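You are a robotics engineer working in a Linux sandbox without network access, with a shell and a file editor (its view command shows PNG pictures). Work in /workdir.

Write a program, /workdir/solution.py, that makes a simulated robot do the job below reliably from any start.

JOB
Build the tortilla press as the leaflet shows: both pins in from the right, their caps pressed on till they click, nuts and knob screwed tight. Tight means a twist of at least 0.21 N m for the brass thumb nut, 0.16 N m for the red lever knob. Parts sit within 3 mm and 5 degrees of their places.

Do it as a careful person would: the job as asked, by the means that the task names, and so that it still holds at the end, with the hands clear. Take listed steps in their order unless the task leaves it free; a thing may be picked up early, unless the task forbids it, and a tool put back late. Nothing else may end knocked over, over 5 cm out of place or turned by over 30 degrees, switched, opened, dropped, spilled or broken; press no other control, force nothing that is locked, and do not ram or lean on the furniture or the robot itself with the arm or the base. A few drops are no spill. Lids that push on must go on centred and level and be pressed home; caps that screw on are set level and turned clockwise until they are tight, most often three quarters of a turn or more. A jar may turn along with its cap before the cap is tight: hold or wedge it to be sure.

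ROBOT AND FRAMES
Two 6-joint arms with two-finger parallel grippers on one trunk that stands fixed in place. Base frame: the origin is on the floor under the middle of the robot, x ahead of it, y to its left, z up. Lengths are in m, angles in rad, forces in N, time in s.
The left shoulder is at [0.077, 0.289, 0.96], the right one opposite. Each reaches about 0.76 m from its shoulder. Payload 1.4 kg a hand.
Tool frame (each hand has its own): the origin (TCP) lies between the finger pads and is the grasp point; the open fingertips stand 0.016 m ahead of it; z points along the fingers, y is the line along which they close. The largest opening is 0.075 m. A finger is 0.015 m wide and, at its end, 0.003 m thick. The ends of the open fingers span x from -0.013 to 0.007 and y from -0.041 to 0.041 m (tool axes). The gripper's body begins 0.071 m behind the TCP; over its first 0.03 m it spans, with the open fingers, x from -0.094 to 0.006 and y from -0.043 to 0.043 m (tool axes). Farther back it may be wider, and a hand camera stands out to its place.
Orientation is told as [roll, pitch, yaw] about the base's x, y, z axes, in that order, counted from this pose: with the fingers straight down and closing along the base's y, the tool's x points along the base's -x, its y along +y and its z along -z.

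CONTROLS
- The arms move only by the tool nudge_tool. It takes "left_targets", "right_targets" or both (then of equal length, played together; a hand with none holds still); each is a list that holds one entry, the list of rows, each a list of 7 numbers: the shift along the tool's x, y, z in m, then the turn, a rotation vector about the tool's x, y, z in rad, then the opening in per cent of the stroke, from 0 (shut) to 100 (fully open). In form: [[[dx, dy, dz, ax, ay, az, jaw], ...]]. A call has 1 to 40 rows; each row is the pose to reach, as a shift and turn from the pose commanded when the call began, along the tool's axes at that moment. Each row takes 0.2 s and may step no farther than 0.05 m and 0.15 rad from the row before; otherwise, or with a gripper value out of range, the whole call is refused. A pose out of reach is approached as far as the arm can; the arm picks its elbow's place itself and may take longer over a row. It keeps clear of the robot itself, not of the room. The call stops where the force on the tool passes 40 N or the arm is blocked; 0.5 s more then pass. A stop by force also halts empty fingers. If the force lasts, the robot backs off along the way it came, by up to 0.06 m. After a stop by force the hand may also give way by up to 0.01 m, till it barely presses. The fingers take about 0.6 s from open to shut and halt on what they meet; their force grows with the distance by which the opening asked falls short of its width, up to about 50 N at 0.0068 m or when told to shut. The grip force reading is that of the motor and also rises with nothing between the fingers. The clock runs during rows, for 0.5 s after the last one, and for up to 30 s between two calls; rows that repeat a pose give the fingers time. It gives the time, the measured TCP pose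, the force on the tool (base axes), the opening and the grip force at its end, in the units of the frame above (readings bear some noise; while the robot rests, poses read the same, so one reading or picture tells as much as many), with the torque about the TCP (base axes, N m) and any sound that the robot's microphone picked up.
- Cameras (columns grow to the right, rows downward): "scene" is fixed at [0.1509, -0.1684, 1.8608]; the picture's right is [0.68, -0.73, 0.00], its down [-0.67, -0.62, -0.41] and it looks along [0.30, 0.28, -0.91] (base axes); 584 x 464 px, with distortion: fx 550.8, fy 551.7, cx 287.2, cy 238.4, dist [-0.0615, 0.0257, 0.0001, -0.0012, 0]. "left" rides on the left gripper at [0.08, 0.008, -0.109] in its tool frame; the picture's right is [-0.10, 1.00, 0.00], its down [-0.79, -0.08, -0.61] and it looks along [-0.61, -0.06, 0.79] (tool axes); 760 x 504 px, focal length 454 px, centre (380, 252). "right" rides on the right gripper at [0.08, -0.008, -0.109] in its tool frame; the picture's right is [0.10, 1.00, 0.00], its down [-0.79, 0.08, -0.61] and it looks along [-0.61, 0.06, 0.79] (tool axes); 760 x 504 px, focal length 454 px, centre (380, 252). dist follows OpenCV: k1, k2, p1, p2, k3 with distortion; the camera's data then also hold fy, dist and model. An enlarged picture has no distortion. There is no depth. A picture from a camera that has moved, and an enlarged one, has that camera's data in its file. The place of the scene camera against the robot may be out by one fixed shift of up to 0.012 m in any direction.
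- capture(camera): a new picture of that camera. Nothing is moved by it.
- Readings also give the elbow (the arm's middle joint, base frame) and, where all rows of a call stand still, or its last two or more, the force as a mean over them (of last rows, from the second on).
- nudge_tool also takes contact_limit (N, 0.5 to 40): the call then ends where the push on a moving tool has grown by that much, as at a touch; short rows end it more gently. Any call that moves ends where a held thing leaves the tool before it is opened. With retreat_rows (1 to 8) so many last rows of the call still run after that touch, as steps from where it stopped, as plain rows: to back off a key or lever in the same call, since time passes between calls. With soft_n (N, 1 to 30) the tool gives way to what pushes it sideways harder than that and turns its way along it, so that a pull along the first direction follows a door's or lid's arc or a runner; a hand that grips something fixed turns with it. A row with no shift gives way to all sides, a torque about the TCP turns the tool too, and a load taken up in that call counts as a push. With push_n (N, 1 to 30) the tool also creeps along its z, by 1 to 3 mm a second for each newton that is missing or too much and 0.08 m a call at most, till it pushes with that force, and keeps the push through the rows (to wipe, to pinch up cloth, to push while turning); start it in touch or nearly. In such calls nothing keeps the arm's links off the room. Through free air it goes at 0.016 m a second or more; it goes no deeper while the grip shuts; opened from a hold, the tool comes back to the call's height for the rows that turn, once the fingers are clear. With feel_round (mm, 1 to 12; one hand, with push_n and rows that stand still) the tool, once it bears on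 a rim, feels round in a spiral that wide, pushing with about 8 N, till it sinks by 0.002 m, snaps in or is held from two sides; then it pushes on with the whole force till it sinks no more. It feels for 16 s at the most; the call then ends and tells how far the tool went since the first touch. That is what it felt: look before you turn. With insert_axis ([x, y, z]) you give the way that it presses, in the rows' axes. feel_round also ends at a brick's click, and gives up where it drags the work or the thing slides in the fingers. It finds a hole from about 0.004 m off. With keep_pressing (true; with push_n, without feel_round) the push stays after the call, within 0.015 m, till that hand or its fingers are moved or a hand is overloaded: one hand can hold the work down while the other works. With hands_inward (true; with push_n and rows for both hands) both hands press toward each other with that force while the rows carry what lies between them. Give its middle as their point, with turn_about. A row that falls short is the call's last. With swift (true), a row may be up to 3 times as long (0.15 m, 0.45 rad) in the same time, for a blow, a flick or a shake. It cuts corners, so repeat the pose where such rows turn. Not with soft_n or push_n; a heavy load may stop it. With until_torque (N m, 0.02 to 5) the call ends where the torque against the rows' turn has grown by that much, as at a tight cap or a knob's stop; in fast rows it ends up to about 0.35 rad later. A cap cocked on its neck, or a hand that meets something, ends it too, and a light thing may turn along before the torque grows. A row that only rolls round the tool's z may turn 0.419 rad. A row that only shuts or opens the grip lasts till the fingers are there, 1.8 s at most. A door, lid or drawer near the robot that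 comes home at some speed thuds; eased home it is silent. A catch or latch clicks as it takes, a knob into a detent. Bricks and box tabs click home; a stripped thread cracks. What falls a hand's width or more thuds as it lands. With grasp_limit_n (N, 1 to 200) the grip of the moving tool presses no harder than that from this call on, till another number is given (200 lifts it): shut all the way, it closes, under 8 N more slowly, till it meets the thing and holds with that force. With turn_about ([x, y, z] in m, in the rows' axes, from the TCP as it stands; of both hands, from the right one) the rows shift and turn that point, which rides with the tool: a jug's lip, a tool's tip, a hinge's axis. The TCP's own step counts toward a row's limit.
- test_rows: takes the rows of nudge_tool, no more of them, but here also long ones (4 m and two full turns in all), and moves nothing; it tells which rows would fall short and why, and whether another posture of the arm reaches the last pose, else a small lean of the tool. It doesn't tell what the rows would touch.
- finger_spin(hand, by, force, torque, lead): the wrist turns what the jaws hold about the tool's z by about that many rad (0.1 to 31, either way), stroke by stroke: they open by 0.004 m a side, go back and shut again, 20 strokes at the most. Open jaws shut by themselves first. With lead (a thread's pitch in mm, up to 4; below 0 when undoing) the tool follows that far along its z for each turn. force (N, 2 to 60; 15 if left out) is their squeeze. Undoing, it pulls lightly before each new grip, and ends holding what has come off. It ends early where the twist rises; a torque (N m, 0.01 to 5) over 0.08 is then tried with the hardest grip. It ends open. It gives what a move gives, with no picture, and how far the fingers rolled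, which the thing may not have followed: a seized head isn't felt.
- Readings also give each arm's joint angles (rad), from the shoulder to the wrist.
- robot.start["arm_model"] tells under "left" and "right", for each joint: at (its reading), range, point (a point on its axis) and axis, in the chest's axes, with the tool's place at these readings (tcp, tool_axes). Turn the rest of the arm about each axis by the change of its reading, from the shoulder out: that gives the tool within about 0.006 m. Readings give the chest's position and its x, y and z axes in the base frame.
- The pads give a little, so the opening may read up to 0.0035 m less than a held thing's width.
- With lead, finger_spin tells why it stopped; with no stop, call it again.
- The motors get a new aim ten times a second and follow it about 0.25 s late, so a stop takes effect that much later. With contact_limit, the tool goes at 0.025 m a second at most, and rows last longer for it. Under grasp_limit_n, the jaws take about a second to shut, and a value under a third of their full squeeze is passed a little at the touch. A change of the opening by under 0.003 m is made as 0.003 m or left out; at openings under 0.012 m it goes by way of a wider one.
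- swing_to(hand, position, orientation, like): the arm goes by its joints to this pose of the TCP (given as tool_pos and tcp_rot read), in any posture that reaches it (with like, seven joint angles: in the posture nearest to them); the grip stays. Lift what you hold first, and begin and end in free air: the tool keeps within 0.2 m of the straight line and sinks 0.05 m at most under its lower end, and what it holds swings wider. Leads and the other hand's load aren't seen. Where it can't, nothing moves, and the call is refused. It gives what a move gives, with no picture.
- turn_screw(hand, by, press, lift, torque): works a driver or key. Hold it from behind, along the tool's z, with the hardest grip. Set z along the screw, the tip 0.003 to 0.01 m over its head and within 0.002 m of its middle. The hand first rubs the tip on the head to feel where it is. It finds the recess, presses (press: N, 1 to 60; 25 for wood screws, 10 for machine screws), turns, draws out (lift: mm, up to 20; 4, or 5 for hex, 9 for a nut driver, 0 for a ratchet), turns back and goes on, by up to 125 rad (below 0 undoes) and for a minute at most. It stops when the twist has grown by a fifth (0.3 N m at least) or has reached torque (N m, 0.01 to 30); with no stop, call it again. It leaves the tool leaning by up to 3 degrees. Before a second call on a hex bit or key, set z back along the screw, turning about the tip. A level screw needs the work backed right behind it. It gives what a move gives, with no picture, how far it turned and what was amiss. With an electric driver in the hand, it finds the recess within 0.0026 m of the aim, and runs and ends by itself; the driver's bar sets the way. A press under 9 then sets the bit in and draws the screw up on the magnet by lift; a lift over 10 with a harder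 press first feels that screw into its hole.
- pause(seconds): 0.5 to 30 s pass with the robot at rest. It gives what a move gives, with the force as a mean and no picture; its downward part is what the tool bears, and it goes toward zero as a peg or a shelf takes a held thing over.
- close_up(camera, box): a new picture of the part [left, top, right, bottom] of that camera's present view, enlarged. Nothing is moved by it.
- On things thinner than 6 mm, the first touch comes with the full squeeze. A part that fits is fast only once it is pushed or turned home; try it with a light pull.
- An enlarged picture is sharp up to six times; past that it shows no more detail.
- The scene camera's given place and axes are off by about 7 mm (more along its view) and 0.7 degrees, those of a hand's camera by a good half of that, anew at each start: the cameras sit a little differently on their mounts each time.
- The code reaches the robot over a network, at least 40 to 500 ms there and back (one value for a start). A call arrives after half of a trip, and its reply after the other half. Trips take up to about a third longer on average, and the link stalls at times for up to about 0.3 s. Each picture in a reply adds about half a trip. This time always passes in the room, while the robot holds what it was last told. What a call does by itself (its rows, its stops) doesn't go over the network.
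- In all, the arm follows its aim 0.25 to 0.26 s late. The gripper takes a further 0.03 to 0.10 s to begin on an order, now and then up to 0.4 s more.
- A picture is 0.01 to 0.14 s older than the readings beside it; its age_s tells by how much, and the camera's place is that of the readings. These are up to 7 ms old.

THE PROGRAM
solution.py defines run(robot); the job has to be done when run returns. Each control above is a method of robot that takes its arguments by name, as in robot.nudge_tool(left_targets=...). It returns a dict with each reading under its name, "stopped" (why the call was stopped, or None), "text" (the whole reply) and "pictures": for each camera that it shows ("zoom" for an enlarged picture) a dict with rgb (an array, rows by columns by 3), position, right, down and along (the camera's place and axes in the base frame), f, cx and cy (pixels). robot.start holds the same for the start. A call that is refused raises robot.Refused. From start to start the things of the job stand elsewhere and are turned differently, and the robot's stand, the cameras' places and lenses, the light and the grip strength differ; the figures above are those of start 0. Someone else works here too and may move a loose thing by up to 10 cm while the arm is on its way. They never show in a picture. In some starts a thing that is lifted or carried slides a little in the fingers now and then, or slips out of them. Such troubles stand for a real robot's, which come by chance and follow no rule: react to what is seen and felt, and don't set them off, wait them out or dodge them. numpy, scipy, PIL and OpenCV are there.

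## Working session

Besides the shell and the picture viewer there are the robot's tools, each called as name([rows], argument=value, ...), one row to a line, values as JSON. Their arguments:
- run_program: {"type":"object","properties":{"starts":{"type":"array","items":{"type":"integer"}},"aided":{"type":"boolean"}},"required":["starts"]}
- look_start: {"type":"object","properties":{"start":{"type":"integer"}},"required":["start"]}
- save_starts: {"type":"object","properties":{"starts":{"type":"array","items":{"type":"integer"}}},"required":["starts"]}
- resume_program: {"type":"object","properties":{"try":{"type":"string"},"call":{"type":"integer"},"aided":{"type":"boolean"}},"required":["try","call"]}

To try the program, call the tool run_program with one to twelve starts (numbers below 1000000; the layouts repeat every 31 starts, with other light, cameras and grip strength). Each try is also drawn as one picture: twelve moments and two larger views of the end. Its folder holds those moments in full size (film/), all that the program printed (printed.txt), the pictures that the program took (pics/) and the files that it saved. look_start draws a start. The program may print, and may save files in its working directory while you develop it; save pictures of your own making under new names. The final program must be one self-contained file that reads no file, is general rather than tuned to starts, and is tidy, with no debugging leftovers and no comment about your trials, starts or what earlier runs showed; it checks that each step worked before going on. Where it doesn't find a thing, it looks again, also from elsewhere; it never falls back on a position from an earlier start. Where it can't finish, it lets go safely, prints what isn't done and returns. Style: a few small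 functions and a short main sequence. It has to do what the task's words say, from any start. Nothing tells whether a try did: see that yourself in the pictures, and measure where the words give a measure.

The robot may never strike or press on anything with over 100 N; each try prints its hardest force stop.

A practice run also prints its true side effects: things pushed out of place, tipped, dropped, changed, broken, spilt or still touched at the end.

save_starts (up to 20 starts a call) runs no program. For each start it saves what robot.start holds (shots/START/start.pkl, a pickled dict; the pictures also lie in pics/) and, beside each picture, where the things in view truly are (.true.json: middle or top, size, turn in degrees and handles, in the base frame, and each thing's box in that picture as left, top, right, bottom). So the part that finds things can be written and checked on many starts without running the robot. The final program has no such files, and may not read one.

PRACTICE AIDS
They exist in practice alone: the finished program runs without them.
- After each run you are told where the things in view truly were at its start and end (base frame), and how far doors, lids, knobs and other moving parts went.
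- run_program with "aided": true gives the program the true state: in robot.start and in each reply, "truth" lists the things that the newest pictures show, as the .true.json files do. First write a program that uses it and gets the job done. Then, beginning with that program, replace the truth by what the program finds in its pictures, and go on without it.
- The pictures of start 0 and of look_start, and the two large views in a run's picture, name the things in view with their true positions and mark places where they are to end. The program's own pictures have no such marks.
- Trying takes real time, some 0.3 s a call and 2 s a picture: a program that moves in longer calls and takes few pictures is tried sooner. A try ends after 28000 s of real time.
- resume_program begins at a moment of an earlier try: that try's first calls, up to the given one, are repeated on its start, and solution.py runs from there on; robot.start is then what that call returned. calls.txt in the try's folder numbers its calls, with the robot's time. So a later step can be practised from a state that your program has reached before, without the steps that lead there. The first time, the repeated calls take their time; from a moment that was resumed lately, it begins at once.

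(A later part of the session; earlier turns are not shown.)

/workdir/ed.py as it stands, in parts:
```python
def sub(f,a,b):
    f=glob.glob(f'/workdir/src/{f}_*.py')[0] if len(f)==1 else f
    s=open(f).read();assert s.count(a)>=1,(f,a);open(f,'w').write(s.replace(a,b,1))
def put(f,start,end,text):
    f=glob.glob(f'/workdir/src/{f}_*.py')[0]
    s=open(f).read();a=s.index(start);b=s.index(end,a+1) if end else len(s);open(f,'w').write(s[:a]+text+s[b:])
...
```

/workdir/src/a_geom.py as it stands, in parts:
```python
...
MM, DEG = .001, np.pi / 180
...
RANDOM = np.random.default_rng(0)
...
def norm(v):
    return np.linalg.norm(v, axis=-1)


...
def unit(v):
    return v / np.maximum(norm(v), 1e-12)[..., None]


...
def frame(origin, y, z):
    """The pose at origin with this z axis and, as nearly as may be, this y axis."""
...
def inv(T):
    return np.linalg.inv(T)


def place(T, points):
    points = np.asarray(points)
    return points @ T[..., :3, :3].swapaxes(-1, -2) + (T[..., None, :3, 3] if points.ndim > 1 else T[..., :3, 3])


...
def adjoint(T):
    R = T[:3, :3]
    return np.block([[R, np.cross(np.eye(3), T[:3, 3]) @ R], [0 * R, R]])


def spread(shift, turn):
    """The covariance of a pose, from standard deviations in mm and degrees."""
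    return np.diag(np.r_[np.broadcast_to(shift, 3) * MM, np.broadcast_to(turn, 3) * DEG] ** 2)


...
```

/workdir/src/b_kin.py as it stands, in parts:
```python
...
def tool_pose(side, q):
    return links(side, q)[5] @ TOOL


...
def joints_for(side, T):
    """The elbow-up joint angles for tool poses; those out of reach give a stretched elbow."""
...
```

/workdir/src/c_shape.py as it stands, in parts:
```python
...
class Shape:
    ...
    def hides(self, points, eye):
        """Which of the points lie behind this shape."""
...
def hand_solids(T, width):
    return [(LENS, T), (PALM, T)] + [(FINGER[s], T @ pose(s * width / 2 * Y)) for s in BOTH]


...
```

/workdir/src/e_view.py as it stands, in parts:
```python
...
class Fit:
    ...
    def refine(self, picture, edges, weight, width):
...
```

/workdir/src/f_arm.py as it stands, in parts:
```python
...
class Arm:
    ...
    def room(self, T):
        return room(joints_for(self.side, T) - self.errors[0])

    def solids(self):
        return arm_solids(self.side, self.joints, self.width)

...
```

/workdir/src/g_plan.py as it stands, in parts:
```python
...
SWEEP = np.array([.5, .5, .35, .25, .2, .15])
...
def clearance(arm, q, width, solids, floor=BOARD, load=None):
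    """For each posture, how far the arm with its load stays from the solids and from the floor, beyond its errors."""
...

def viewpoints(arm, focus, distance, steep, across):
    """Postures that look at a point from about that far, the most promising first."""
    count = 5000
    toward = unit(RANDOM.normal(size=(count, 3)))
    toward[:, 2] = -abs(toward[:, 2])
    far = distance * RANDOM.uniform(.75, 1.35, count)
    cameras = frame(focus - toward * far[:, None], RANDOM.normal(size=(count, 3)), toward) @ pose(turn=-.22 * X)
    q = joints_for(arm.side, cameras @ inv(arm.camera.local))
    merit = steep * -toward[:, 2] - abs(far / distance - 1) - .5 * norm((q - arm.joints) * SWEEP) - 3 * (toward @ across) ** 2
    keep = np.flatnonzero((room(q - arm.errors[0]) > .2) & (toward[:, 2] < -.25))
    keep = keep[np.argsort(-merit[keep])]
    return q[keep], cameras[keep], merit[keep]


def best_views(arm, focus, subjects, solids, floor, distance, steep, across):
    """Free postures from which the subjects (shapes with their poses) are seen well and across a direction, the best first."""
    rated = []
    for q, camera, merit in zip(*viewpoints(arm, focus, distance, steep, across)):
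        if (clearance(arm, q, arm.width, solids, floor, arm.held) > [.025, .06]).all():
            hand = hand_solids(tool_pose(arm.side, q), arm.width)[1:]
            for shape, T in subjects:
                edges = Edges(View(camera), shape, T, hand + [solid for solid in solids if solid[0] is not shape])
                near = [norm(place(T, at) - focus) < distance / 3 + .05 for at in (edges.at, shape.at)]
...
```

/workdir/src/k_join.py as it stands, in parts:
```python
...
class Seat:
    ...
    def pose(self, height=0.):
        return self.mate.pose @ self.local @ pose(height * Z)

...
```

```bash
cd /workdir && cat src/e_view.py; cat sim.py; cat sims.sh
```

```text
# ---------------------------------------------------------------- pictures

class View:
    size, f, centre = np.array([760, 504]), 453.5, np.array([380, 252])

    def __init__(self, camera):
        self.camera = camera

    def project(self, points):
        return points[..., :2] / np.maximum(points[..., 2:], .01) * self.f + self.centre

    def inside(self, pixels):
        return ((pixels > 3) & (pixels < self.size - 4)).all(-1)


class Picture(View):
    BINS = 8

    def __init__(self, data, camera):
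        self.rgb, self.f, self.centre = data["rgb"], data["f"], np.array([data["cx"], data["cy"]])
        self.size, self.camera, self.maps = np.array(self.rgb.shape[1::-1]), camera, {}
        self.soft = cv2.GaussianBlur(self.rgb.astype(np.float32) + 30, (0, 0), .8)
        self.free, self.blockers = np.ones(self.size[::-1] + 2, np.uint8), []

    def blank(self, solids, margin):
        """Strikes out the places where these solids show, so that nothing else is found there."""
        self.blockers += solids
        for shape, T in solids:
            for corners in shape.solids:
                points = place(inv(self.camera) @ T, corners)
                if points[:, 2].min() > .01:
                    rim = cv2.convexHull(np.int32(self.project(points) + 1.5))
                    cv2.fillConvexPoly(self.free, rim, 0)
                    cv2.polylines(self.free, [rim], True, 0, margin)

    def index(self, pixels):
        at = np.clip(pixels + 1.5, 0, self.size + 1).astype(int)
        return at[..., 1], at[..., 0]

    def edge_maps(self, blur):
        """For each direction, how near an edge of that direction is, less what is usual thereabouts."""
        if 0 not in self.maps:
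            gx, gy = (cv2.Sobel(np.log(self.soft), cv2.CV_32F, dx, 1 - dx, scale=1 / 8) for dx in (1, 0))
            xx, yy, xy = (cv2.GaussianBlur((a * b).sum(2), (0, 0), 1) for a, b in ((gx, gx), (gy, gy), (gx, gy)))
            power, angle = np.hypot(xx - yy, 2 * xy), np.arctan2(2 * xy, xx - yy)
            power = 120 * power / (power + .035 ** 2)
            self.ridges = np.argwhere((power > 40) & ((power == cv2.dilate(power, np.ones((1, 3)))) | (power == cv2.dilate(power, np.ones((3, 1))))))
            self.angle = cv2.phase(*(cv2.GaussianBlur(a, (0, 0), 2) for a in (xx - yy, 2 * xy))) / 2
            self.maps[0] = [np.uint8(power * np.maximum(np.cos(angle - k * 2 * np.pi / self.BINS), 0) ** 3)
                            for k in range(self.BINS)]
        if blur not in self.maps:
            disc = cv2.getStructuringElement(cv2.MORPH_ELLIPSE, (2 * (blur // 2) + 1,) * 2)
            near = [cv2.GaussianBlur(cv2.dilate(m, disc), (0, 0), blur / 2) for m in self.maps[0]]
            self.maps[blur] = np.array([np.pad(np.int8(m) - np.int8(cv2.blur(m, (41, 41)) // 2), 1) for m in near])
        return self.maps[blur]

    def edge_score(self, pixels, tangents, blur):
        k = np.round(np.arctan2(tangents[..., 0], -tangents[..., 1]) * self.BINS / np.pi).astype(int) % self.BINS
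        return self.edge_maps(blur)[(k, *self.index(pixels))] * np.float32(1 / 120)

    def edges_on_levels(self, heights):
        """Random points of the picture's edges, and the headings there, were they to lie at these heights."""
        self.edge_maps(2)
        ridges = self.ridges[self.free[self.index(self.ridges[:, ::-1])] > 0]
        rows, columns = ridges[RANDOM.integers(0, len(ridges), len(heights))].T
        angles, ends = self.angle[rows, columns], []
        for k in (0, 1):
            rays = np.c_[(np.c_[columns - k * np.sin(angles), rows + k * np.cos(angles)] - self.centre) / self.f, 1 + 0 * rows] @ self.camera[:3, :3].T
            ends.append(self.camera[:2, 3] + rays[:, :2] * ((heights - self.camera[2, 3]) / np.minimum(rays[:, 2], -.01))[:, None])
        return ends[0], np.arctan2(*(ends[1] - ends[0]).T[::-1])

    def paint_score(self, pixels, paint):
        """How well the colours at these pixels agree with a paint (logs of red over green and green over blue)."""
        if paint not in self.maps:
            tint = -np.diff(np.log(np.maximum(self.soft - 22, 1)), axis=2)
            miss = norm(tint - np.clip(tint @ paint / norm(paint) ** 2, .55, 1.3)[..., None] * paint)
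            self.maps[paint] = np.pad(np.uint8(255 * np.exp(-.5 * (miss / (.1 + .07 * norm(paint))) ** 2)), 1)
        return (self.maps[paint] * self.free)[self.index(pixels)].mean(-1) / 255

    def edges_near(self, pixels, normals, reach=5):
        """Offsets along each normal, and the weight of the edge found there, if any."""
        steps = np.arange(-reach - 1.5, reach + 2, .5)
        profile = 0
        for k in (-1.5, 0, 1.5):
            at = (pixels + k * normals[:, ::-1] * [1, -1])[:, None] + normals[:, None] * steps[:, None]
            profile += cv2.remap(self.soft, np.float32(at), None, cv2.INTER_CUBIC, borderMode=cv2.BORDER_REPLICATE) / 3
        slope = norm(profile[:, 2:] - profile[:, :-2])
        a, b, c = slope[:, :-2], slope[:, 1:-1], slope[:, 2:]
        peak = (b > a) & (b >= c)
        offsets = steps[2:-2] + np.where(peak, .25 * (c - a) / np.maximum(2 * b - a - c, 1e-9), 0)
        contrast = b / profile[:, 2:-2].mean(2)
        return offsets, peak * contrast ** 2 / (contrast ** 2 + .04 ** 2)


def unhidden(points, eye, solids):
    """Which points the eye sees past the solids, each a shape and its pose."""
    free = np.ones(len(points), bool)
    for shape, T in solids:
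        to_middle = place(T, shape.middle) - eye
        near = free & (norm(np.cross(unit(points - eye), to_middle)) < shape.radius)
        if near.any():
            free[near] = ~shape.hides(place(inv(T), points[near]), place(inv(T), eye))
    return free


class Edges:
    """The visible edges of a shape in a picture, and how they move with a change of its pose."""

    def __init__(self, picture, shape, T, solids):
        eye, seen = picture.camera[:3, 3], inv(picture.camera) @ T
        at, along, weights, rows = shape.outline(place(inv(T), eye))
        p = place(seen, at)
        tangents = (picture.project(place(seen, at + along * 1e-4)) - picture.project(p)) * 1e4
        keep = picture.inside(picture.project(p)) & (p[:, 2] > .03) & (norm(tangents) * p[:, 2] > .25 * picture.f)
        keep[keep] = unhidden(place(T, at[keep]), eye, [(shape, T), *solids])
        self.at, p, self.tangents, self.weights = at[keep], p[keep], unit(tangents[keep]), weights[keep]
        self.pixels, self.normals, self.scale = picture.project(p), self.tangents[:, ::-1] * [1, -1], picture.f / p[:, 2]
        rates = ((self.normals @ np.eye(2, 3) - np.outer((self.normals * p[:, :2]).sum(1) / p[:, 2], Z))
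                 * self.scale[:, None]) @ seen[:3, :3]
        self.rates, self.rows = np.c_[rates, np.cross(self.at, rates)], rows[keep]
        self.faults = np.hypot(.3, self.scale * shape.fault)
        self.seen, self.shown = seen, self.weights.sum() / weights[~shape.hides(at, place(inv(T), eye))].sum().clip(.1)


def sample(weights, count):
    return np.searchsorted(np.cumsum(weights), (np.arange(count) + .5) / count * weights.sum())


def swarm(score, members, blurs, elite=40):
    """Breeds the members toward a better score, on ever sharper edge maps."""
    least = members.std(0) * .015
    for blur in blurs:
        best = members[np.argsort(-score(members, blur))[:elite]]
        steps = (best[RANDOM.integers(0, elite, 700)] - best[RANDOM.integers(0, elite, 700)]) * .45
        members = np.r_[best, best[RANDOM.integers(0, elite, 700)] + steps + RANDOM.normal(size=steps.shape) * least]
    return members[0]


def rough_fit(picture, edges, prior):
    """The change of pose, drawn from the prior, that best lays the edges on those of the picture."""
    pick = sample(edges.weights, 220)
    root = np.linalg.cholesky(prior + np.eye(6) * 1e-12)
    at = edges.at[pick]
    moves = np.array([np.broadcast_to(axis, at.shape) for axis in np.eye(3)] + [np.cross(axis, at) for axis in np.eye(3)])
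    p = place(edges.seen, at)
    flow = (picture.project(p + 1e-4 * moves @ edges.seen[:3, :3].T) - edges.pixels[pick]) * 1e4
    flow = np.float32(root.T @ flow.reshape(6, -1))
    doubt = np.sqrt(np.mean(np.sum((edges.rates[pick] @ root) ** 2, axis=1)))

    def score(members, blur):
        pixels = np.float32(edges.pixels[pick]) + (np.float32(members) @ flow).reshape(len(members), -1, 2)
        return picture.edge_score(pixels, edges.tangents[pick], blur).mean(1) - .003 * (members ** 2).sum(1)

    blurs = [blur for blur in (14, 8, 8, 4, 4) if blur < 2 * doubt] + [2, 2]
    return root @ swarm(score, RANDOM.normal(size=(500 * len(blurs), 6)), blurs)


class Fit:
    """A shape fitted to a picture, starting from a pose and the covariance of that pose."""

    def __init__(self, picture, shape, T, prior, solids):
        self.change, self.share, self.merit, self.pose, self.good = np.zeros(6), 0., 0., T, False
        weight = inv(prior + np.eye(6) * 1e-12)
        for width in (None, 2, 1.3, 1):
            edges = Edges(picture, shape, nudged(T, self.change), solids)
            self.hidden = len(edges.at) < 20
            if self.hidden:
                return
            if width is None:
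                self.change = rough_fit(picture, edges, prior)
            else:
                self.refine(picture, edges, weight, width)
        self.scores = picture.edge_score(edges.pixels, edges.tangents, 2)
        self.pose, self.edges, self.merit = nudged(T, self.change), edges, np.average(self.scores, weights=edges.weights)
        self.good = self.share > .42 and self.merit > .33

    def evidence(self):
        """What the fit tells, allowing for a bias along each stretch of edge and for faults of the model as a whole."""
        edges = self.edges
        biases = (edges.rows[:, None] == edges.rows) * np.exp(-cdist(edges.at, edges.at) / .04) * np.outer(edges.faults, edges.faults)
        weighted = np.linalg.solve(np.eye(len(biases)) + self.trust[:, None] * biases, self.trust[:, None] * edges.rates).T
        info, middle = weighted @ edges.rates, edges.at.mean(0)
        ray = middle - inv(edges.seen)[:3, 3]
        A = adjoint(frame(middle, ray + [.01, .02, .03], ray))
        damping = inv(np.eye(6) + info @ A @ spread([.15, .15, 7 * norm(ray)], .15) @ A.T)
        return damping @ info, damping @ weighted @ self.found

    def refine(self, picture, edges, weight, width):
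        offsets, strengths = picture.edges_near(edges.pixels, edges.normals)
        offsets = offsets + (edges.rates @ self.change)[:, None]
        width = width * np.maximum(1, edges.scale[:, None] * .3 * MM)
        trust = min(.25, 40 / len(offsets)) / (.4 ** 2 + (edges.scale * .2 * MM) ** 2)
        for _ in range(6):
            likely = strengths * np.exp(-.5 * ((offsets - (edges.rates @ self.change)[:, None]) / width) ** 2)
            total = likely.sum(1) + 1e-9
            self.found, matched = (likely * offsets).sum(1) / total, total / (total + .25)
            self.trust, self.share = matched * trust, matched.mean()
            weighted = edges.rates.T * self.trust
            self.change = np.linalg.solve(weighted @ edges.rates + weight, weighted @ self.found)


def candidates(picture, kind, rest, allowed):
    """Poses on the table at which the part's top edges and colour best agree with the picture."""
    to_camera = inv(picture.camera)
    rest = pose(-place(rest, kind.shape.middle) * [1, 1, 0]) @ rest
    eye = place(inv(rest), Z * 9)
    at, along, weights, _ = kind.shape.outline(eye)
    seen = ~kind.shape.hides(at, eye) & (abs(along @ rest[2, :3]) < .9)
    at, along = place(rest, at[seen]), along[seen] @ rest[:3, :3].T
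    pick = np.unique(sample(weights[seen], 90))
    core = place(rest, kind.core[:12])
    points = np.float32(np.r_[at[pick], at[pick] + along[pick] * MM, core])

    def poses(members):
        T = spin(Z, members[:, 2])
        T[:, :2, 3] = members[:, :2]
        return T

    def score(members, blur):
        first, second, inner = np.split(picture.project(place(np.float32(to_camera @ poses(members)), points)),
                                        [len(pick), 2 * len(pick)], axis=1)
        return picture.edge_score(first, second - first, blur).mean(1) + .25 * picture.paint_score(inner, kind.paint)

    k = RANDOM.integers(0, len(at), 120000)
    spots, headings = picture.edges_on_levels(at[k, 2])
    turns = headings - np.arctan2(along[k, 1], along[k, 0]) + np.pi * (k % 2)
    members = np.c_[spots - (spin(Z, turns) @ np.c_[at[k], 0 * k, ][..., None])[:, :2, 0], turns]
    members = members[allowed(members[:, :2])]
    members = members[picture.paint_score(picture.project(place(to_camera @ poses(members), core[:6])), kind.paint) > .15][:10000]
    steps = np.array([.004, .004, .004 / kind.shape.radius])
    for blur, kept in ((8, 50), (4, 30), (4, 15), (4, 8), (2, 4), (2, 3)):
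        if len(members):
            best = distinct(members[np.argsort(-score(members, blur))], steps * 3, kept)
            moves = spin(Z, best[:, 2])[:, :3, :3] @ (RANDOM.normal(size=(60, *best.shape)) * steps * blur / 8)[..., None]
            moves[:20] = np.stack([np.cos(best[:, 2]), np.sin(best[:, 2]), 0 * best[:, 2]], 1)[..., None] * RANDOM.normal(size=(20, len(best), 1, 1)) * kind.shape.radius / 4
            moves[:5, :, 2] = np.pi
            members = np.r_[best, best + [0, 0, np.pi], (best + moves[..., 0]).reshape(-1, 3)]
    return poses(members[:3]) @ rest


def distinct(ranked, apart, count):
    best = []
    while len(ranked) and len(best) < count:
        best.append(ranked[0])
        ranked = ranked[(abs(wrap(ranked - ranked[0])) > apart).any(1)]
    return np.array(best)

"""sim.py layouts... : dry run of the whole job with an ideal robot (no physics, no pictures). layout+100*k = perturbed."""
from tpaint import *
import sys,time,traceback,lib
G=vars(lib)
NAMES={'press base':['base'],'pressing plate':['plate'],'pressure block':['block'],'lever fork':['fork'],'press lever':['lever'],'long pin':['long pin'],'short pin':['short pin'],'red pin cap':['first cap','second cap'],'brass thumb nut':['first nut','second nut'],'red lever knob':['knob']}
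class Fake: pass
class S: out=[];t=0;cell=None;verbose=False;hits=set()
def note(x):
    S.out.append(x)
    if S.verbose: print(x,flush=True)
def follow(self,path,jaw=None,push=np.zeros(6),rest=1):
    path=np.array(path);cell=S.cell;S.t+=.2*(len(path)+rest)+.7
    if room(path-self.errors[0]).min()<min(.07,room(self.q)-.01): note(f'!reach {room(path-self.errors[0]).min():.2f}');raise Trouble('stopped')
    if jaw is not None: self.jaw=jaw;self.width=jaw if jaw else self.grasp.width-.001
    if len(path)>1:
        solids=[s for s in cell.around(self)]
        if self.grasp and not self.held: solids=[s for s in solids if not any(s[0] is p.kind.shape and p.known and norm(p.middle-self.pose[:3,3])<p.kind.shape.radius+.02 and p.kind.is_round for p in cell.parts.values())]
        gap=clearance(self,path[::2],self.width,solids)[:,0].min()
        if gap<-.005: note(f'!hit{gap*1e3:.0f}:'+sys._getframe(1).f_code.co_name+'<'+sys._getframe(2).f_code.co_name)
    self.errors[1:]=0;self.q=path[-1]-self.errors[0];self.correct(np.zeros(24));self.push=push
Arm.follow=follow;Arm.anchor=lambda self:None;Arm.picture=lambda self,focus=None,reach=0:View(self.camera.pose)
class F: pass
def track(cell,arm,picture,thing,shape=None):
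    fit=Fit.__new__(Fit);e=fit.edges=Edges(picture,thing.kind.shape,thing.pose,blockers(cell,arm,thing))
    fit.hidden=len(e.at)<20;fit.good=not fit.hidden
    if fit.good:
        rates=adjoint(inv(thing.pose))@(thing.rates()-arm.camera.rates());rates[5]*=not thing.kind.is_round
        fit.trust=.75*min(.25,40/len(e.at))/(.4**2+(e.scale*.2*MM)**2);fit.found=np.zeros(len(e.at))
        cell.belief.update(rates,*fit.evidence())
    return fit
def tilt(arm): return f"{np.degrees(np.arccos(min(1,-arm.pose[2,2]))):.0f}"
def wrap_fn(name,after):
    f=G[name]
    def g(*a,**k):
        r=f(*a,**k);after(r,*a);return r
    G[name]=g
def put_down(cell,station):
    arm,part=station.arm,station.arm.held
    T=station.poses[-1]@G['carry'](cell,station);arm.move(T@inv(part.local));note(f'>{tilt(arm)}@'+','.join(f'{x*1e3:.0f}' for x in place(inv(cell.base.pose),part.middle)));G['let_go'](cell,arm)
def press_together(cell,arm,seat): arm.move(seat.tool(0));arm.clicks+=1;note(f'brace{tilt(arm.partner)}')
_stroke=G['stroke']
def stroke(arm,seat,angle,turn):
    _stroke(arm,seat,angle,turn);return .6*(seat.offset()[2]<1e-5)
def survey(cell):
    for arm in cell.arms[::-1]: park(cell,arm)
    cell.floor=BOARD
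def hunt(cell,part,near): raise Trouble('lost '+part.name)
G.update(track=track,recheck=lambda *a:False,way_round=lambda *a:2,put_down=put_down,press_together=press_together,stroke=stroke,survey=survey,hunt=hunt,print=lambda *a:note('\n   !!'+' '.join(a)))
wrap_fn('take_hold',lambda r,cell,arm,part,*a:note(f'{part.name[0]}{part.name[-3:]}:{arm.side[0].upper()}{tilt(arm)}'))
wrap_fn('align',lambda r,cell,arm,seat,*a:note(f'={tilt(arm)}~{seat.least_known()[1]*1e3:.1f}'))
wrap_fn('aim_camera',lambda r,*a:r or note('noview'))
wrap_fn('verify',lambda r,*a:note('|'))
_go=G['go_back']
def go_back(arm,part,angle,first):
    if not S.out[-1].startswith('sw'): note(f'sw{first-angle:.1f}')
    _go(arm,part,angle,first)
G['go_back']=go_back
def make(n):
    s=n%100;rng=np.random.default_rng(n)
    r=Fake();r.start=pickle.load(open(f'shots/{s}/start.pkl','rb'));cell=Cell(r);left={k:list(v) for k,v in NAMES.items()}
    big=n>=100
    for arm in cell.arms: arm.errors[0]+=rng.normal(size=6)*Arm.DOUBTS[0]*big;arm.correct(np.zeros(24))
    shift=pose(rng.normal(size=3)*[.012,.015,0]*big)
    for t in truth(s):
        if left.get(t['name']):
            k,P=from_truth(t);part=cell.parts[left[t['name']].pop(0)]
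            if big: P=shift@(spin(Z,rng.normal()*.06,t['centre']) if k not in CRADLES else np.eye(4))@P
            if k is KNOB and big: P=spin(Z,rng.uniform(0,6.3),place(P,k.shape.middle))@P
            part.attach(None,P,part_spread(k,P,5,3))
    cell.origin=np.r_[cell.base.middle[:2],TABLE]
    return cell
def play(n):
    S.cell=cell=make(n);S.out=[];S.t=0;t0=time.process_time();G['Cell']=lambda robot:cell
    missing=[p.name for p in cell.parts.values() if not p.known]
    if missing: note(f'MISSING {missing}')
    try: G['run'](None)
    except Exception: note(traceback.format_exc()[-700:])
    return f'{n} {"OK" if len(cell.built)==12 else "FAIL"} cpu{time.process_time()-t0:.0f} t{S.t:.0f} '+' '.join(S.out)
def upto(n,k):
    """cell with the first k steps taken as done"""
    S.cell=cell=make(n);cell.floor=BOARD;S.out=[]
    for arm in cell.arms: follow(arm,[np.array([.7*np.sign(SHOULDER[arm.side][1]),-.1,0,-.3,0,0])])
    for name,mate,local,force,join in STEPS[:k]:
        p=cell.parts[name]
        if not p.cradled: cell.spots.append(spot_under(p))
        else: cell.cradles.append((CRADLES[p.kind],p.pose))
        p.cradled=False;p.attach(cell.parts[mate],cell.parts[mate].pose@local,spread(.5,.3));cell.built.append(p);cell.arms[0].clicks+=p.kind is CAP
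    name,mate,local,force,join=STEPS[k]
    return cell,Seat(cell.parts[name],cell.parts[mate],local,force)
if __name__=='__main__':
    S.verbose='-v' in sys.argv
    for n in [int(a) for a in sys.argv[1:] if a.isdigit()]: print(play(n),flush=True)
#!/bin/bash
# sims.sh OUT layouts... : dry runs on two cores
cd /workdir; export OMP_NUM_THREADS=1; out=$1; shift; rm -f $out
printf '%s\n' "$@" | xargs -P ${P:-2} -n 1 nice python sim.py >> $out 2>&1
```

```bash
cd /workdir && cat src/a_geom.py src/b_kin.py; cat src/c_shape.py; cat dev.py; cat sum.sh
```

```text
"""Builds the tortilla press with two soft arms, guided by the cameras on their hands.

Models of the parts are fitted to the edges in each picture. One Kalman filter holds the poses of the
parts together with the errors of the arms and cameras. Grasps, regrasps and paths are planned on it.
"""
from contextlib import suppress
from functools import cache
from itertools import product

import cv2
import numpy as np
from scipy.linalg import block_diag
from scipy.spatial import ConvexHull
from scipy.spatial.distance import cdist
from scipy.spatial.transform import Rotation

X, Y, Z = np.eye(3)
MM, DEG = .001, np.pi / 180
BOTH = (-1, 1)
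TABLE, BOARD = .74, .748
PITCH, THREAD = .00125, .0065
RANDOM = np.random.default_rng(0)


class Trouble(Exception):
    """A step did not work out."""


# ---------------------------------------------------------------- poses

def norm(v):
    return np.linalg.norm(v, axis=-1)


def dot(a, b):
    return (a * b).sum(-1, keepdims=True)


def unit(v):
    return v / np.maximum(norm(v), 1e-12)[..., None]


def wrap(angle):
    return (angle + np.pi) % (2 * np.pi) - np.pi


def pose(shift=(0, 0, 0), turn=(0, 0, 0)):
    T = np.eye(4)
    T[:3, :3] = cv2.Rodrigues(np.array(turn, float))[0]
    T[:3, 3] = shift
    return T


def frame(origin, y, z):
    """The pose at origin with this z axis and, as nearly as may be, this y axis."""
    z = unit(np.array(z, float))
    x = unit(np.cross(y, z))
    T = np.tile(np.eye(4), x.shape[:-1] + (1, 1))
    T[..., :3, :] = np.stack(np.broadcast_arrays(x, np.cross(z, x), z, origin), axis=-1)
    return T


def spin(axis, angles, about=(0, 0, 0)):
    """The turn about an axis through a point, for each of the angles."""
    K = np.zeros((4, 4))
    K[:3] = np.c_[np.cross(np.eye(3), axis), np.cross(about, axis)]
    angles = np.asarray(angles)[..., None, None]
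    return np.eye(4) + np.sin(angles) * K + (1 - np.cos(angles)) * (K @ K)


def inv(T):
    return np.linalg.inv(T)


def place(T, points):
    points = np.asarray(points)
    return points @ T[..., :3, :3].swapaxes(-1, -2) + (T[..., None, :3, 3] if points.ndim > 1 else T[..., :3, 3])


def twist(T):
    return np.r_[T[:3, 3], Rotation.from_matrix(T[:3, :3]).as_rotvec()]


def nudged(T, change):
    return T @ pose(change[:3], change[3:])


def line(A, B, steps):
    return np.array([nudged(A, twist(inv(A) @ B) * k / steps) for k in range(1, steps + 1)])


def adjoint(T):
    R = T[:3, :3]
    return np.block([[R, np.cross(np.eye(3), T[:3, 3]) @ R], [0 * R, R]])


def spread(shift, turn):
    """The covariance of a pose, from standard deviations in mm and degrees."""
    return np.diag(np.r_[np.broadcast_to(shift, 3) * MM, np.broadcast_to(turn, 3) * DEG] ** 2)


DOWN = frame([0, 0, 0], Y, -Z)


# ---------------------------------------------------------------- arm kinematics
# Joint angles count from the posture with the upper arm upright and the tool straight down.

SHOULDER = {"left": np.array([.06, .3, .96]), "right": np.array([.06, -.3, .96])}
MOUNT = {"left": pose([.08, .008, -.109], [-.49679, -.54725, 1.60224]),
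         "right": pose([.08, -.008, -.109], [-.53427, -.48408, 1.41584])}
POINTS = np.array([[0, 0, 0], [.02, 0, 0], [.02, 0, .264], [.265, 0, .324], [.265, 0, .25], [.265, 0, .2147]])
AXES = np.array([Z, Y, Y, Y, X, Z])
LIMITS = np.array([[-2.5, 2.5], [-1.536, 2.059], [-1.08, 1.483], [-3.107, -.035], [-1.536, 1.536], [-2.059, 2.059]])
TOOL = pose([.221, 0, .0837]) @ DOWN
WRIST = place(inv(TOOL), POINTS[4])
MASSES = [0, 1.2, .9, .45, .4, .7]
CENTRES = np.array([[0, 0, 0], [.02, 0, .13], [.14, 0, .31], [.28, 0, .29], [.265, 0, .24], [.265, 0, .17]])
STIFFNESS = np.array([370, 370, 370, 14, 14, 13.])
FRICTION = np.array([.7, 1.5, 1, 5, 3.5, 3.5]) * 1e-3


def links(side, q):
    """The motion of each of the six links away from the rest posture."""
    chain = [pose(SHOULDER[side])]
    for j in range(6):
        chain.append(chain[-1] @ spin(AXES[j], q[..., j], POINTS[j]))
    return chain[1:]


def tool_pose(side, q):
    return links(side, q)[5] @ TOOL


def joint_twists(side, q):
    """For each joint, how it moves the tool: shift at the base's origin, then turn."""
    chain = links(side, q)
    axes = np.stack([T[..., :3, :3] @ axis for T, axis in zip(chain, AXES)], axis=-2)
    points = np.stack([place(T, point) for T, point in zip(chain, POINTS)], axis=-2)
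    return np.concatenate([np.cross(points, axes), axes], axis=-1)


def wrench(point, force):
    return np.concatenate(np.broadcast_arrays(force, np.cross(point, force)), axis=-1)


def own_torques(side, q):
    """The torque that the arm's own weight puts on each joint."""
    weights = [wrench(place(T, c), -9.81 * m * Z) for T, c, m in zip(links(side, q), CENTRES, MASSES)]
    return (joint_twists(side, q) * np.cumsum(weights[::-1], axis=0)[::-1]).sum(1)


def joints_for(side, T):
    """The elbow-up joint angles for tool poses; those out of reach give a stretched elbow."""
    x, y, z = np.moveaxis(place(T, WRIST) - SHOULDER[side], -1, 0)
    q1 = np.arctan2(y, x)
    R = spin(Z, -q1) @ T @ DOWN
    pitch = np.arctan2(R[..., 0, 2], R[..., 2, 2])
    r, h = np.hypot(x, y) - .02 + .074 * np.sin(pitch), z + .074 * np.cos(pitch)
    upper, fore = .264, np.hypot(.245, .06)
    bend = np.arccos(np.clip((r * r + h * h - upper ** 2 - fore ** 2) / (2 * upper * fore), -1, 1))
    q2 = np.arctan2(r, h) - np.arctan2(fore * np.sin(bend), upper + fore * np.cos(bend))
    q3 = bend - np.arctan2(.245, .06)
    q5, q6 = -np.arcsin(np.clip(R[..., 1, 2], -1, 1)), np.arctan2(R[..., 1, 0], R[..., 1, 1])
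    return np.stack([q1, q2, q3, wrap(pitch - q2 - q3), q5, q6], axis=-1)


def room(q):
    """How far the joints stay from the nearest limit."""
    return np.minimum(q - LIMITS[:, 0], LIMITS[:, 1] - q).min(-1)


# ---------------------------------------------------------------- shapes, their outlines and what they hide

class Shape:
    """Boxes (low, high, bevel), rods (axis, end, lengths, radii, bevel), other convex solids (corners),
    rims of holes or drawn rings (axis, middle, radius, facing) and plain edges (from, to), all in mm.
    The fault is how far off an edge may seem to lie."""

    def __init__(self, boxes=(), rods=(), hulls=(), rings=(), edges=(), grain=8, fault=.15):
        solids = [list(product(*zip(low, high))) for low, high, _ in boxes]
        solids += [rod_corners(*rod[:4]) for rod in rods] + list(hulls)
        solids = [ConvexHull(np.array(corners) * MM) for corners in solids]
        self.solids = [solid.points for solid in solids]
        self.planes = [np.unique(solid.equations.round(7), axis=0) for solid in solids]
        self.slack = [(.3 * part[-1] + .3) * MM for part in (*boxes, *rods)] + [-MM] * len(hulls)
        self.corners = np.concatenate(self.solids + [np.array(ends) * MM for ends in edges])
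        self.middle = (self.corners.min(0) + self.corners.max(0)) / 2
        self.radius, self.fault = norm(self.corners - self.middle).max(), fault * MM
        self.skin = np.concatenate([surface(solid, grain * MM) for solid in solids] or [self.corners])
        rows = [row for box in boxes for row in box_edges(*box)] + [row for rod in rods for row in rod_edges(*rod)]
        rows += [circle(k, middle, r, [facing, 0], [facing, 0]) for k, middle, r, facing in rings]
        rows += [flank(*np.array(ends), 0, 0, 1) for ends in edges]
        if rows:
            self.at, self.along, self.n1, self.n2, self.bevel, self.flank = map(np.concatenate, zip(*rows))
            self.row = np.repeat(np.arange(len(rows)), [len(row[0]) for row in rows])
            self.weight = np.bincount(self.row)[self.row] ** -.7

    def outline(self, eye):
        """Points, directions, weights and numbers of the edges that show to the eye; short edges tell the most."""
        view = unit(eye - self.at)
        faces = (dot(self.n1, view) > .04).astype(int) + (dot(self.n2, view) > .04)
        across, out = unit(np.cross(self.along, view)), unit(self.n1 + self.n2)
        way = np.where(faces == 2, out, across * np.sign(dot(across, out)))
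        keep = (faces == 1) | (faces == 2) & (abs(dot(self.n1, self.n2) - .75) > .249)
        toward, (slope, rest) = np.cross(across, self.along), np.split(self.n1[:, :2], 2, axis=1)
        share = -slope * dot(self.along, view) / (dot(toward, view) + 1e-9)
        rim = slope * self.along + share * toward + np.sqrt(abs(rest ** 2 - share ** 2)) * self.flank * across
        keep = np.where(self.flank, abs(share) < rest, keep)[:, 0]
        at, along = self.at + np.where(self.flank, rim, way) * self.bevel, np.where(self.flank, np.cross(rim, view), self.along)
        return at[keep], along[keep], self.weight[keep], self.row[keep]

    def hides(self, points, eye):
        """Which of the points lie behind this shape."""
        hidden = np.zeros(len(points), bool)
        for planes, slack in zip(self.planes, self.slack):
            a = planes[:, :3] @ points.T + planes[:, 3:] + slack
            b = planes[:, :3] @ eye[:, None] + planes[:, 3:] + slack
            t = a / (a - b + 1e-12)
            hidden |= np.where(a > b, t, 0).max(0, initial=0) < np.where(a < b, t, 1).min(0, initial=1)
        return hidden

    def distance(self, points):
        """About how far each point lies outside the shape."""
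        return np.min([(planes[:, :3] @ points.T + planes[:, 3:]).max(0) for planes in self.planes], axis=0)


def surface(solid, step):
    points = []
    for corners in solid.points[solid.simplices]:
        n = int(norm(corners - np.roll(corners, 1, 0)).max() / step * 1.5) + 1
        shares = np.array([(i, j, n - i - j) for i in range(n + 1) for j in range(n + 1 - i)]) / n
        points.append(shares @ corners)
    points = np.concatenate([solid.points, *points])
    return points[np.unique(np.round(points / step), axis=0, return_index=True)[1]]


def rod_corners(k, end, lengths, radii):
    profile = np.outer(np.r_[0, lengths], np.eye(3)[k]) + np.outer(radii, np.eye(3)[k - 1])
    return place(spin(np.eye(3)[k], np.arange(16) * np.pi / 8), profile).reshape(-1, 3) + end


def stations(low, high, step=3):
    n = max(3, round((high - low) / step))
    return low + (np.arange(n) + .5) * (high - low) / n


def edge_row(at, along, n1, n2, bevel, side=0):
    """Points on the axis of an edge's rounding, and the faces that meet there."""
    vectors = [np.broadcast_to(v, at.shape) for v in (along, n1, n2)]
    return [at * MM, *vectors, np.ones((len(at), 1)) * bevel * MM, np.full((len(at), 1), side)]


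def flank(a, b, first, last, side):
    """One side of the outline of a cone between two points, with its first and last radius."""
    slope, rest = normal = unit(np.array([first - last, norm(b - a)]))
    shares = stations(0, norm(b - a) / rest, 1.5)[:, None] * rest / norm(b - a)
    radii = (first + (last - first) * shares) / rest
    return edge_row(a + (b - a) * shares - unit(b - a) * slope * radii, unit(b - a), [*normal, 0], X, radii, side)


def box_edges(low, high, bevel):
    ends = np.array([low, high], float) + [[bevel], [-bevel]]
    for k, a, b in np.ndindex(3, 2, 2):
        along, u, v = np.roll(np.eye(3), -k, axis=0)
        at = np.outer(stations(*ends[:, k]), along) + ends[a] * u + ends[b] * v
        yield edge_row(at, along, u * (2 * a - 1), v * (2 * b - 1), bevel)


def circle(k, middle, r, first, second, bevel=0):
    """A round edge between two faces, whose normals are given along the axis and away from it."""
    axis, u, v = np.roll(np.eye(3), -k, axis=0)
    angles = stations(0, 2 * np.pi, min(3 / r, .2))
    radial = np.outer(np.cos(angles), u) + np.outer(np.sin(angles), v)
    n1, n2 = (along * axis + away * radial for along, away in (first, second))
    return edge_row(middle + radial * r - (n1 + n2) / (1 + dot(n1, n2)) * bevel, np.cross(axis, radial), n1, n2, bevel)


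def rod_edges(k, end, lengths, radii, bevel):
    lengths, radii = np.broadcast_arrays(np.r_[0, lengths], radii)
    middles = end + np.outer(lengths, np.eye(3)[k])
    normals = unit(np.r_[[[-1, 0]], np.c_[-np.diff(radii), np.diff(lengths)], [[1, 0]]])
    return ([circle(k, *corner, bevel) for corner in zip(middles, radii, normals, normals[1:])]
            + [flank(*cone, side) for cone in zip(middles, middles[1:], radii, radii[1:]) for side in BOTH])


def finger(s):
    tip, waist, root = ([(6.5, 0, z), (6.5, s * thick, z), (front, 0, z), (front, s * thick / 2, z)]
                        for z, front, thick in ((15, -5.5, 1.9), (-13.5, -30, 6.5), (-52, -65, 22)))
    shape = Shape(hulls=[tip + waist, waist + root, list(product((-96, 7), (0, s * 22), (-72, -52)))], grain=6)
    shape.skin = shape.skin[RANDOM.random(len(shape.skin)) < .035 / norm(shape.skin - TIP * Z + 1e-9) - .1]
    return shape


def finger_edges(s):
    back = [(6.36, s * 1.89, 13), (6.52, s * 6.46, -13.46), (6.88, s * 22.13, -51.69)]
    return Shape(edges=[back[:2], back[1:], [(-6.12, s * -.85, 13.07), (-51.03, s * 1.78, -36.92)]])


TIP = .015
FINGER, FINGER_EDGES = ({s: make(s) for s in BOTH} for make in (finger, finger_edges))
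PALM = Shape([((-96, -48, -90), (7, 48, -71), 0)], [(2, (-44, 0, -200), 112, 31, 0)], grain=18)
LENS = Shape([((64, -24, -126), (96, 24, -93), 0)], grain=14,
             hulls=[[*product((-20,), (-12, 12), (-175, -135)), *product((80,), (-18, 18), (-130, -108))]])
LIMBS = {1: Shape(rods=[(2, (20, 0, -30), 335, 48, 0), (1, (20, -70, 264), 140, 48, 0)], grain=35),
         2: Shape(hulls=[[*rod_corners(0, (-20, 0, 264), 40, 46), *rod_corners(0, (265, 0, 324), 40, 42)]], grain=35),
         3: Shape([((230, -42, 215), (305, 42, 360), 0)], [(0, (300, 0, 255), 55, 36, 0)], grain=30)}


def hand_solids(T, width):
    return [(LENS, T), (PALM, T)] + [(FINGER[s], T @ pose(s * width / 2 * Y)) for s in BOTH]


def arm_solids(side, q, width):
    chain = links(side, q)
    return hand_solids(chain[5] @ TOOL, width) + [(shape, chain[j]) for j, shape in LIMBS.items()]

# ======== development tracing (never in the final file)
import pickle,time,os,sys,json,traceback,io
np.set_printoptions(precision=1,suppress=True,linewidth=200,floatmode='fixed')
NAMES={'press base':['base'],'pressing plate':['plate'],'pressure block':['block'],'lever fork':['fork'],'press lever':['lever'],'long pin':['long pin'],'short pin':['short pin'],'red pin cap':['first cap','second cap'],'brass thumb nut':['first nut','second nut'],'red lever knob':['knob']}
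class Dev: n=0;t=0;depth=0;cell=None;looks=[];out=None;truth={};calls=[];robot=None
def log(*a):
    Dev.out.write(f"{Dev.n:4d} {Dev.t:6.1f} "+' '*Dev.depth+' '.join(str(x) for x in a)+'\n');Dev.out.flush()
def things_of(t,T):
    if isinstance(t,dict):
        if 'name' in t: T.append(t)
        else:
            for v in t.values(): things_of(v,T)
    elif isinstance(t,list):
        for v in t: things_of(v,T)
    return T
class Spy:
    def __init__(s,robot): s.robot=robot;s.start=robot.start;s.Refused=robot.Refused
    def __getattr__(s,name):
        if name.startswith('__'): raise AttributeError(name)
        def call(**k):
            try: r=getattr(s.robot,name)(**k)
            except s.robot.Refused as e: Dev.n+=1;log('REFUSED',name,e);raise
            Dev.n+=1;Dev.t=r.get('time',Dev.t);Dev.truth=things_of(r.get('truth'),[]) or Dev.truth
            Dev.calls.append((Dev.n,name,k,{a:b for a,b in r.items() if a not in('pictures','truth')}))
            if name in('capture','close_up'):
                Dev.pic=(Dev.n,r['pictures'][k['camera'] if name=='capture' else 'zoom']);Dev.saved=False
            else:
                side=k.get('hand') or [a for a in('left','right') if a+'_targets' in k][0] if name!='pause' else 'left'
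                rows=len(k[side+'_targets'][0]) if side+'_targets' in k else ''
                extra=[l for l in r['text'].splitlines() if not l.startswith(('time','left_','right_','chest','left joints','right joints'))]
                log('.',name[:5],side[0],rows,{a:b for a,b in k.items() if a not in('left_targets','right_targets','hand','position','like','orientation')} or '',
                    f"w{r[side+'_grip_width']*1e3:.1f} g{r[side+'_gripper_force']} F{r.get(side+'_mean force',r[side+'_contact_force'])} T{r[side+'_wrist_torque']}",'STOP '+str(r['stopped']) if r['stopped'] else '',*extra)
            return r
        return call
def truth_error(part):
    ts=[t for t in Dev.truth if part.name in NAMES.get(t['name'],())]
    if not ts or not part.known: return ''
    t=min(ts,key=lambda t:norm(part.middle-t['centre']))
    return f"err{(part.middle-t['centre'])*1e3} true tilt {t['tilt']} yaw {t['yaw']}"
def statics():
    out={}
    for k,v in globals().items():
        if isinstance(v,(Kind,Shape)): out[k]=v
        if isinstance(v,Kind): out[k+'.shape']=v.shape
        if isinstance(v,dict) and k.isupper():
            for i,x in enumerate(v.values()):
                if isinstance(x,Shape): out[f'{k}.{i}']=x
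    out.update({k:globals()[k] for k in('Cell','Arm','Thing','Belief','Grasp','Seat')})
    return out
class Saver(pickle.Pickler):
    def persistent_id(s,o):
        if isinstance(o,Spy): return 'robot'
        if isinstance(o,(Kind,Shape,type)): return next((k for k,v in statics().items() if v is o),None)
class Loader(pickle.Unpickler):
    def persistent_load(s,k): return Dev.robot if k=='robot' else statics()[k]
def checkpoint(tag):
    if not Dev.cell: return
    for arm in Dev.cell.arms: arm.reply={k:v for k,v in arm.reply.items() if k not in('pictures','truth')}
    with open(f'cp_{Dev.n}.pkl','wb') as f: Saver(f).dump((Dev.n,Dev.cell))
    log('== checkpoint',tag)
def short(x):
    if isinstance(x,Thing): return x.name
    if isinstance(x,Arm): return x.side
    if isinstance(x,Seat): return 'seat of '+x.part.name
    if isinstance(x,(bool,np.bool_,int,str)) or x is None: return str(x)
    if isinstance(x,float): return f'{x:.4g}'
    if isinstance(x,Station): return f'station({x.arm.side})'
    if isinstance(x,(list,tuple)) and len(x)<5: return '['+','.join(short(y) for y in x)+']'
    return ''
def traced(name,cp=False):
    f=globals()[name]
    def g(*a,**k):
        if cp and Dev.cell: checkpoint(name)
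        log('>',name,*[short(x) for x in a if short(x)]);Dev.depth+=1;t0=time.process_time()
        try: r=f(*a,**k)
        except Trouble as e: Dev.depth-=1;log('<',name,'TROUBLE',e);raise
        Dev.depth-=1
        seat=next((x for x in a if isinstance(x,Seat)),None)
        note=f'offset {seat.offset()*1e3} turn {twist(inv(seat.pose())@seat.part.pose)[3:]/DEG}' if seat and seat.part.known else ''
        if r is not None or note or time.process_time()-t0>3: log('<',name,short(r),note,f'cpu {time.process_time()-t0:.0f}')
        return r
    globals()[name]=g
for _n in 'fetch insert regrasp survey hunt search inspect plan_fetch take_hold pick_up carry let_go put_down make_room watch press_together align drive park way_round press_cap screw_down verify recover tighten'.split():
    if _n in globals(): traced(_n)
for _n in 'recheck place_part fit_pin fit_cap screw_on peck stroke set_aside free_hands locate'.split(): traced(_n)
traced('do_step',True);STEPS=[(*s[:4],globals()[s[4].__name__ if 0 else n]) for s,n in zip(STEPS,[s[4].__name__ for s in STEPS])]
_print=print
def print(*a): log('PRINT',*a);_print(*a)
_track=track
def track(cell,arm,picture,thing,shape=None):
    before=inv(arm.camera.pose)@thing.pose
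    fit=_track(cell,arm,picture,thing,shape)
    if not Dev.saved:
        Dev.saved=True;cv2.imwrite(f'p{Dev.pic[0]}.jpg',picture.rgb[...,::-1],[1,95])
    if thing.kind:
        Dev.looks.append(dict(n=Dev.pic[0],f=picture.f,c=picture.centre,camera=arm.camera.pose,name=thing.name,pose=thing.pose,fit=fit.pose,good=fit.good,tool=arm.pose,width=arm.width,all={p.name:p.pose for p in cell.parts.values() if p.known},truth=Dev.truth))
        if not fit.hidden: log('see' if fit.good else 'NOT',arm.side[0],thing.name,f'n{len(fit.edges.at)} sh{fit.share:.2f} m{fit.merit:.2f}',fit.change[:3]*1e3,fit.change[3:]/DEG,truth_error(thing))
    return fit
_settle=Arm.settle
def settle(self,T,within,point=(0,0,.01)):
    _settle(self,T,within,point);log(f'settled {self.miss(T,point)*1e3:.1f}')
Arm.settle=settle
_Cell=Cell.__init__
def init(self,robot):
    _Cell(self,robot);Dev.cell=self
    if CONFIG.get('cp'):
        Dev.n,cell=Loader(open('/workdir/runs/'+CONFIG['cp'],'rb')).load()
        self.__dict__.update(cell.__dict__);self.arms[0].partner,self.arms[1].partner=self.arms[::-1]
        for a in self.arms: a.__dict__.setdefault('clicks',.5)
Cell.__init__=init
_run=run
def run(robot):
    global survey
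    Dev.out=open('trace.txt','w');Dev.robot=Spy(robot)
    if CONFIG.get('cp'): survey=lambda cell:None
    if CONFIG.get('steps'): del STEPS[CONFIG['steps']:]
    try: (globals().get('experiment') or _run)(Dev.robot)
    except Exception: log(traceback.format_exc());print(traceback.format_exc()[-600:])
    checkpoint('end');pickle.dump(Dev.looks,open('looks.pkl','wb'));pickle.dump(Dev.calls,open('calls.pkl','wb'))
    print('calls',Dev.n,'time',Dev.t,'cpu',round(time.process_time()))
#!/bin/bash
# sum.sh RUN : short summary of a traced run
grep -E "PRINT|checkpoint|> do_step|< (stroke|drive|verify)|< recheck True|Error|heard|REFUSED|STOP|out of reach|> put_down" /workdir/runs/$1*/trace.txt | grep -v "checkpoint do_step" | sed 's/  */ /g; s/cpu [0-9]*//; s/\[ /[/g; s/offset //; s/ None//; s/seat of //' | sed -e 's/< stroke \([^ ]*\) \[[^]]* \([^ ]*\)\].*/S \1 \2/' | cut -c1-${W:-140} | awk '{ if ($3=="S") {printf "%.2f ",$4; s=1} else {if (s) print ""; s=0; print} }'
```

```bash
cd /workdir && cat ed.py && cat > /tmp/e1.py <<'EOF'
import sys;sys.path.insert(0,'/workdir')
from ed import *
# --- evidence lives in Edges
put('e','    def evidence(self):','    def refine(self','''    def evidence(self):
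        return self.edges.evidence(self.trust, self.found)

''')
sub('e','''weights[~shape.hides(at, place(inv(T), eye))].sum().clip(.1)
''','''weights[~shape.hides(at, place(inv(T), eye))].sum().clip(.1)
        self.trust = min(.25, 40 / max(len(p), 1)) / (.4 ** 2 + (self.scale * .2 * MM) ** 2)

    def evidence(self, trust, found):
        """What edges found at these offsets tell, allowing for a bias along each stretch and for faults of the whole model."""
        biases = (self.rows[:, None] == self.rows) * np.exp(-cdist(self.at, self.at) / .04) * np.outer(self.faults, self.faults)
        weighted = np.linalg.solve(np.eye(len(biases)) + trust[:, None] * biases, trust[:, None] * self.rates).T
        info, middle = weighted @ self.rates, self.at.mean(0)
        ray = middle - inv(self.seen)[:3, 3]
        A = adjoint(frame(middle, ray + [.01, .02, .03], ray))
        damping = inv(np.eye(6) + info @ A @ spread([.15, .15, 7 * norm(ray)], .15) @ A.T)
        return damping @ info, damping @ weighted @ found
''')
sub('e','''        trust = min(.25, 40 / len(offsets)) / (.4 ** 2 + (edges.scale * .2 * MM) ** 2)
''','')
sub('e','matched * trust,','matched * edges.trust,')
# --- views are rated by a function
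put('g','def viewpoints(','@@END@@' if 0 else None,'''def viewpoints(arm, focus, distance, steep, across):
    """Postures that look at a point from about that far and across a direction, the most promising first."""
    count = 5000
    toward = unit(RANDOM.normal(size=(count, 3)))
    toward[:, 2] = -abs(toward[:, 2])
    far = distance * RANDOM.uniform(.75, 1.35, count)
    cameras = frame(focus - toward * far[:, None], RANDOM.normal(size=(count, 3)), toward) @ pose(turn=-.22 * X)
    q = joints_for(arm.side, cameras @ inv(arm.camera.local))
    merit = steep * -toward[:, 2] - abs(far / distance - 1) - .5 * norm((q - arm.joints) * SWEEP) - 3 * (toward @ across) ** 2
    keep = np.flatnonzero((room(q - arm.errors[0]) > .2) & (toward[:, 2] < -.25))
    keep = keep[np.argsort(-merit[keep])]
    return q[keep], cameras[keep], merit[keep]


def best_views(arm, views, rate, solids, floor):
    """The free ones among some views, the best first by a function that rates a camera's pose among solids."""
    rated = []
    for q, camera, merit in zip(*views):
        if len(rated) < 70 and (clearance(arm, q, arm.width, solids, floor, arm.held) > [.025, .06]).all():
            rated.append((merit + rate(camera, hand_solids(tool_pose(arm.side, q), arm.width)[1:]), q))
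    return [q for _, q in sorted(rated, key=lambda item: -item[0])]
''') if 0 else None
EOF
python /tmp/e1.py; sed -n 1,40p build.py
```

```text
def sub(f,a,b):
    f=glob.glob(f'/workdir/src/{f}_*.py')[0] if len(f)==1 else f
    s=open(f).read();assert s.count(a)>=1,(f,a);open(f,'w').write(s.replace(a,b,1))
def put(f,start,end,text):
    f=glob.glob(f'/workdir/src/{f}_*.py')[0]
    s=open(f).read();a=s.index(start);b=s.index(end,a+1) if end else len(s);open(f,'w').write(s[:a]+text+s[b:])
import glob
"""build.py -> final; build.py dev [key=value ...] [extra.py] -> traced"""
import glob,sys
s='\n'.join(open(f).read().strip('\n')+'\n\n' for f in sorted(glob.glob('/workdir/src/*.py'))).rstrip('\n')+'\n'
if sys.argv[1:]:
    cfg={a.split('=')[0]:(int(v) if (v:=a.split('=')[1]).isdigit() else v) for a in sys.argv[1:] if '=' in a}
    s+=f'\n\nCONFIG={cfg!r}\n'+open('/workdir/dev.py').read()
    for f in sys.argv[1:]:
        if f.endswith('.py'): s+='\n\n'+open(f).read()
open('/workdir/solution.py','w').write(s)
print(len(s.splitlines()),'lines')
```

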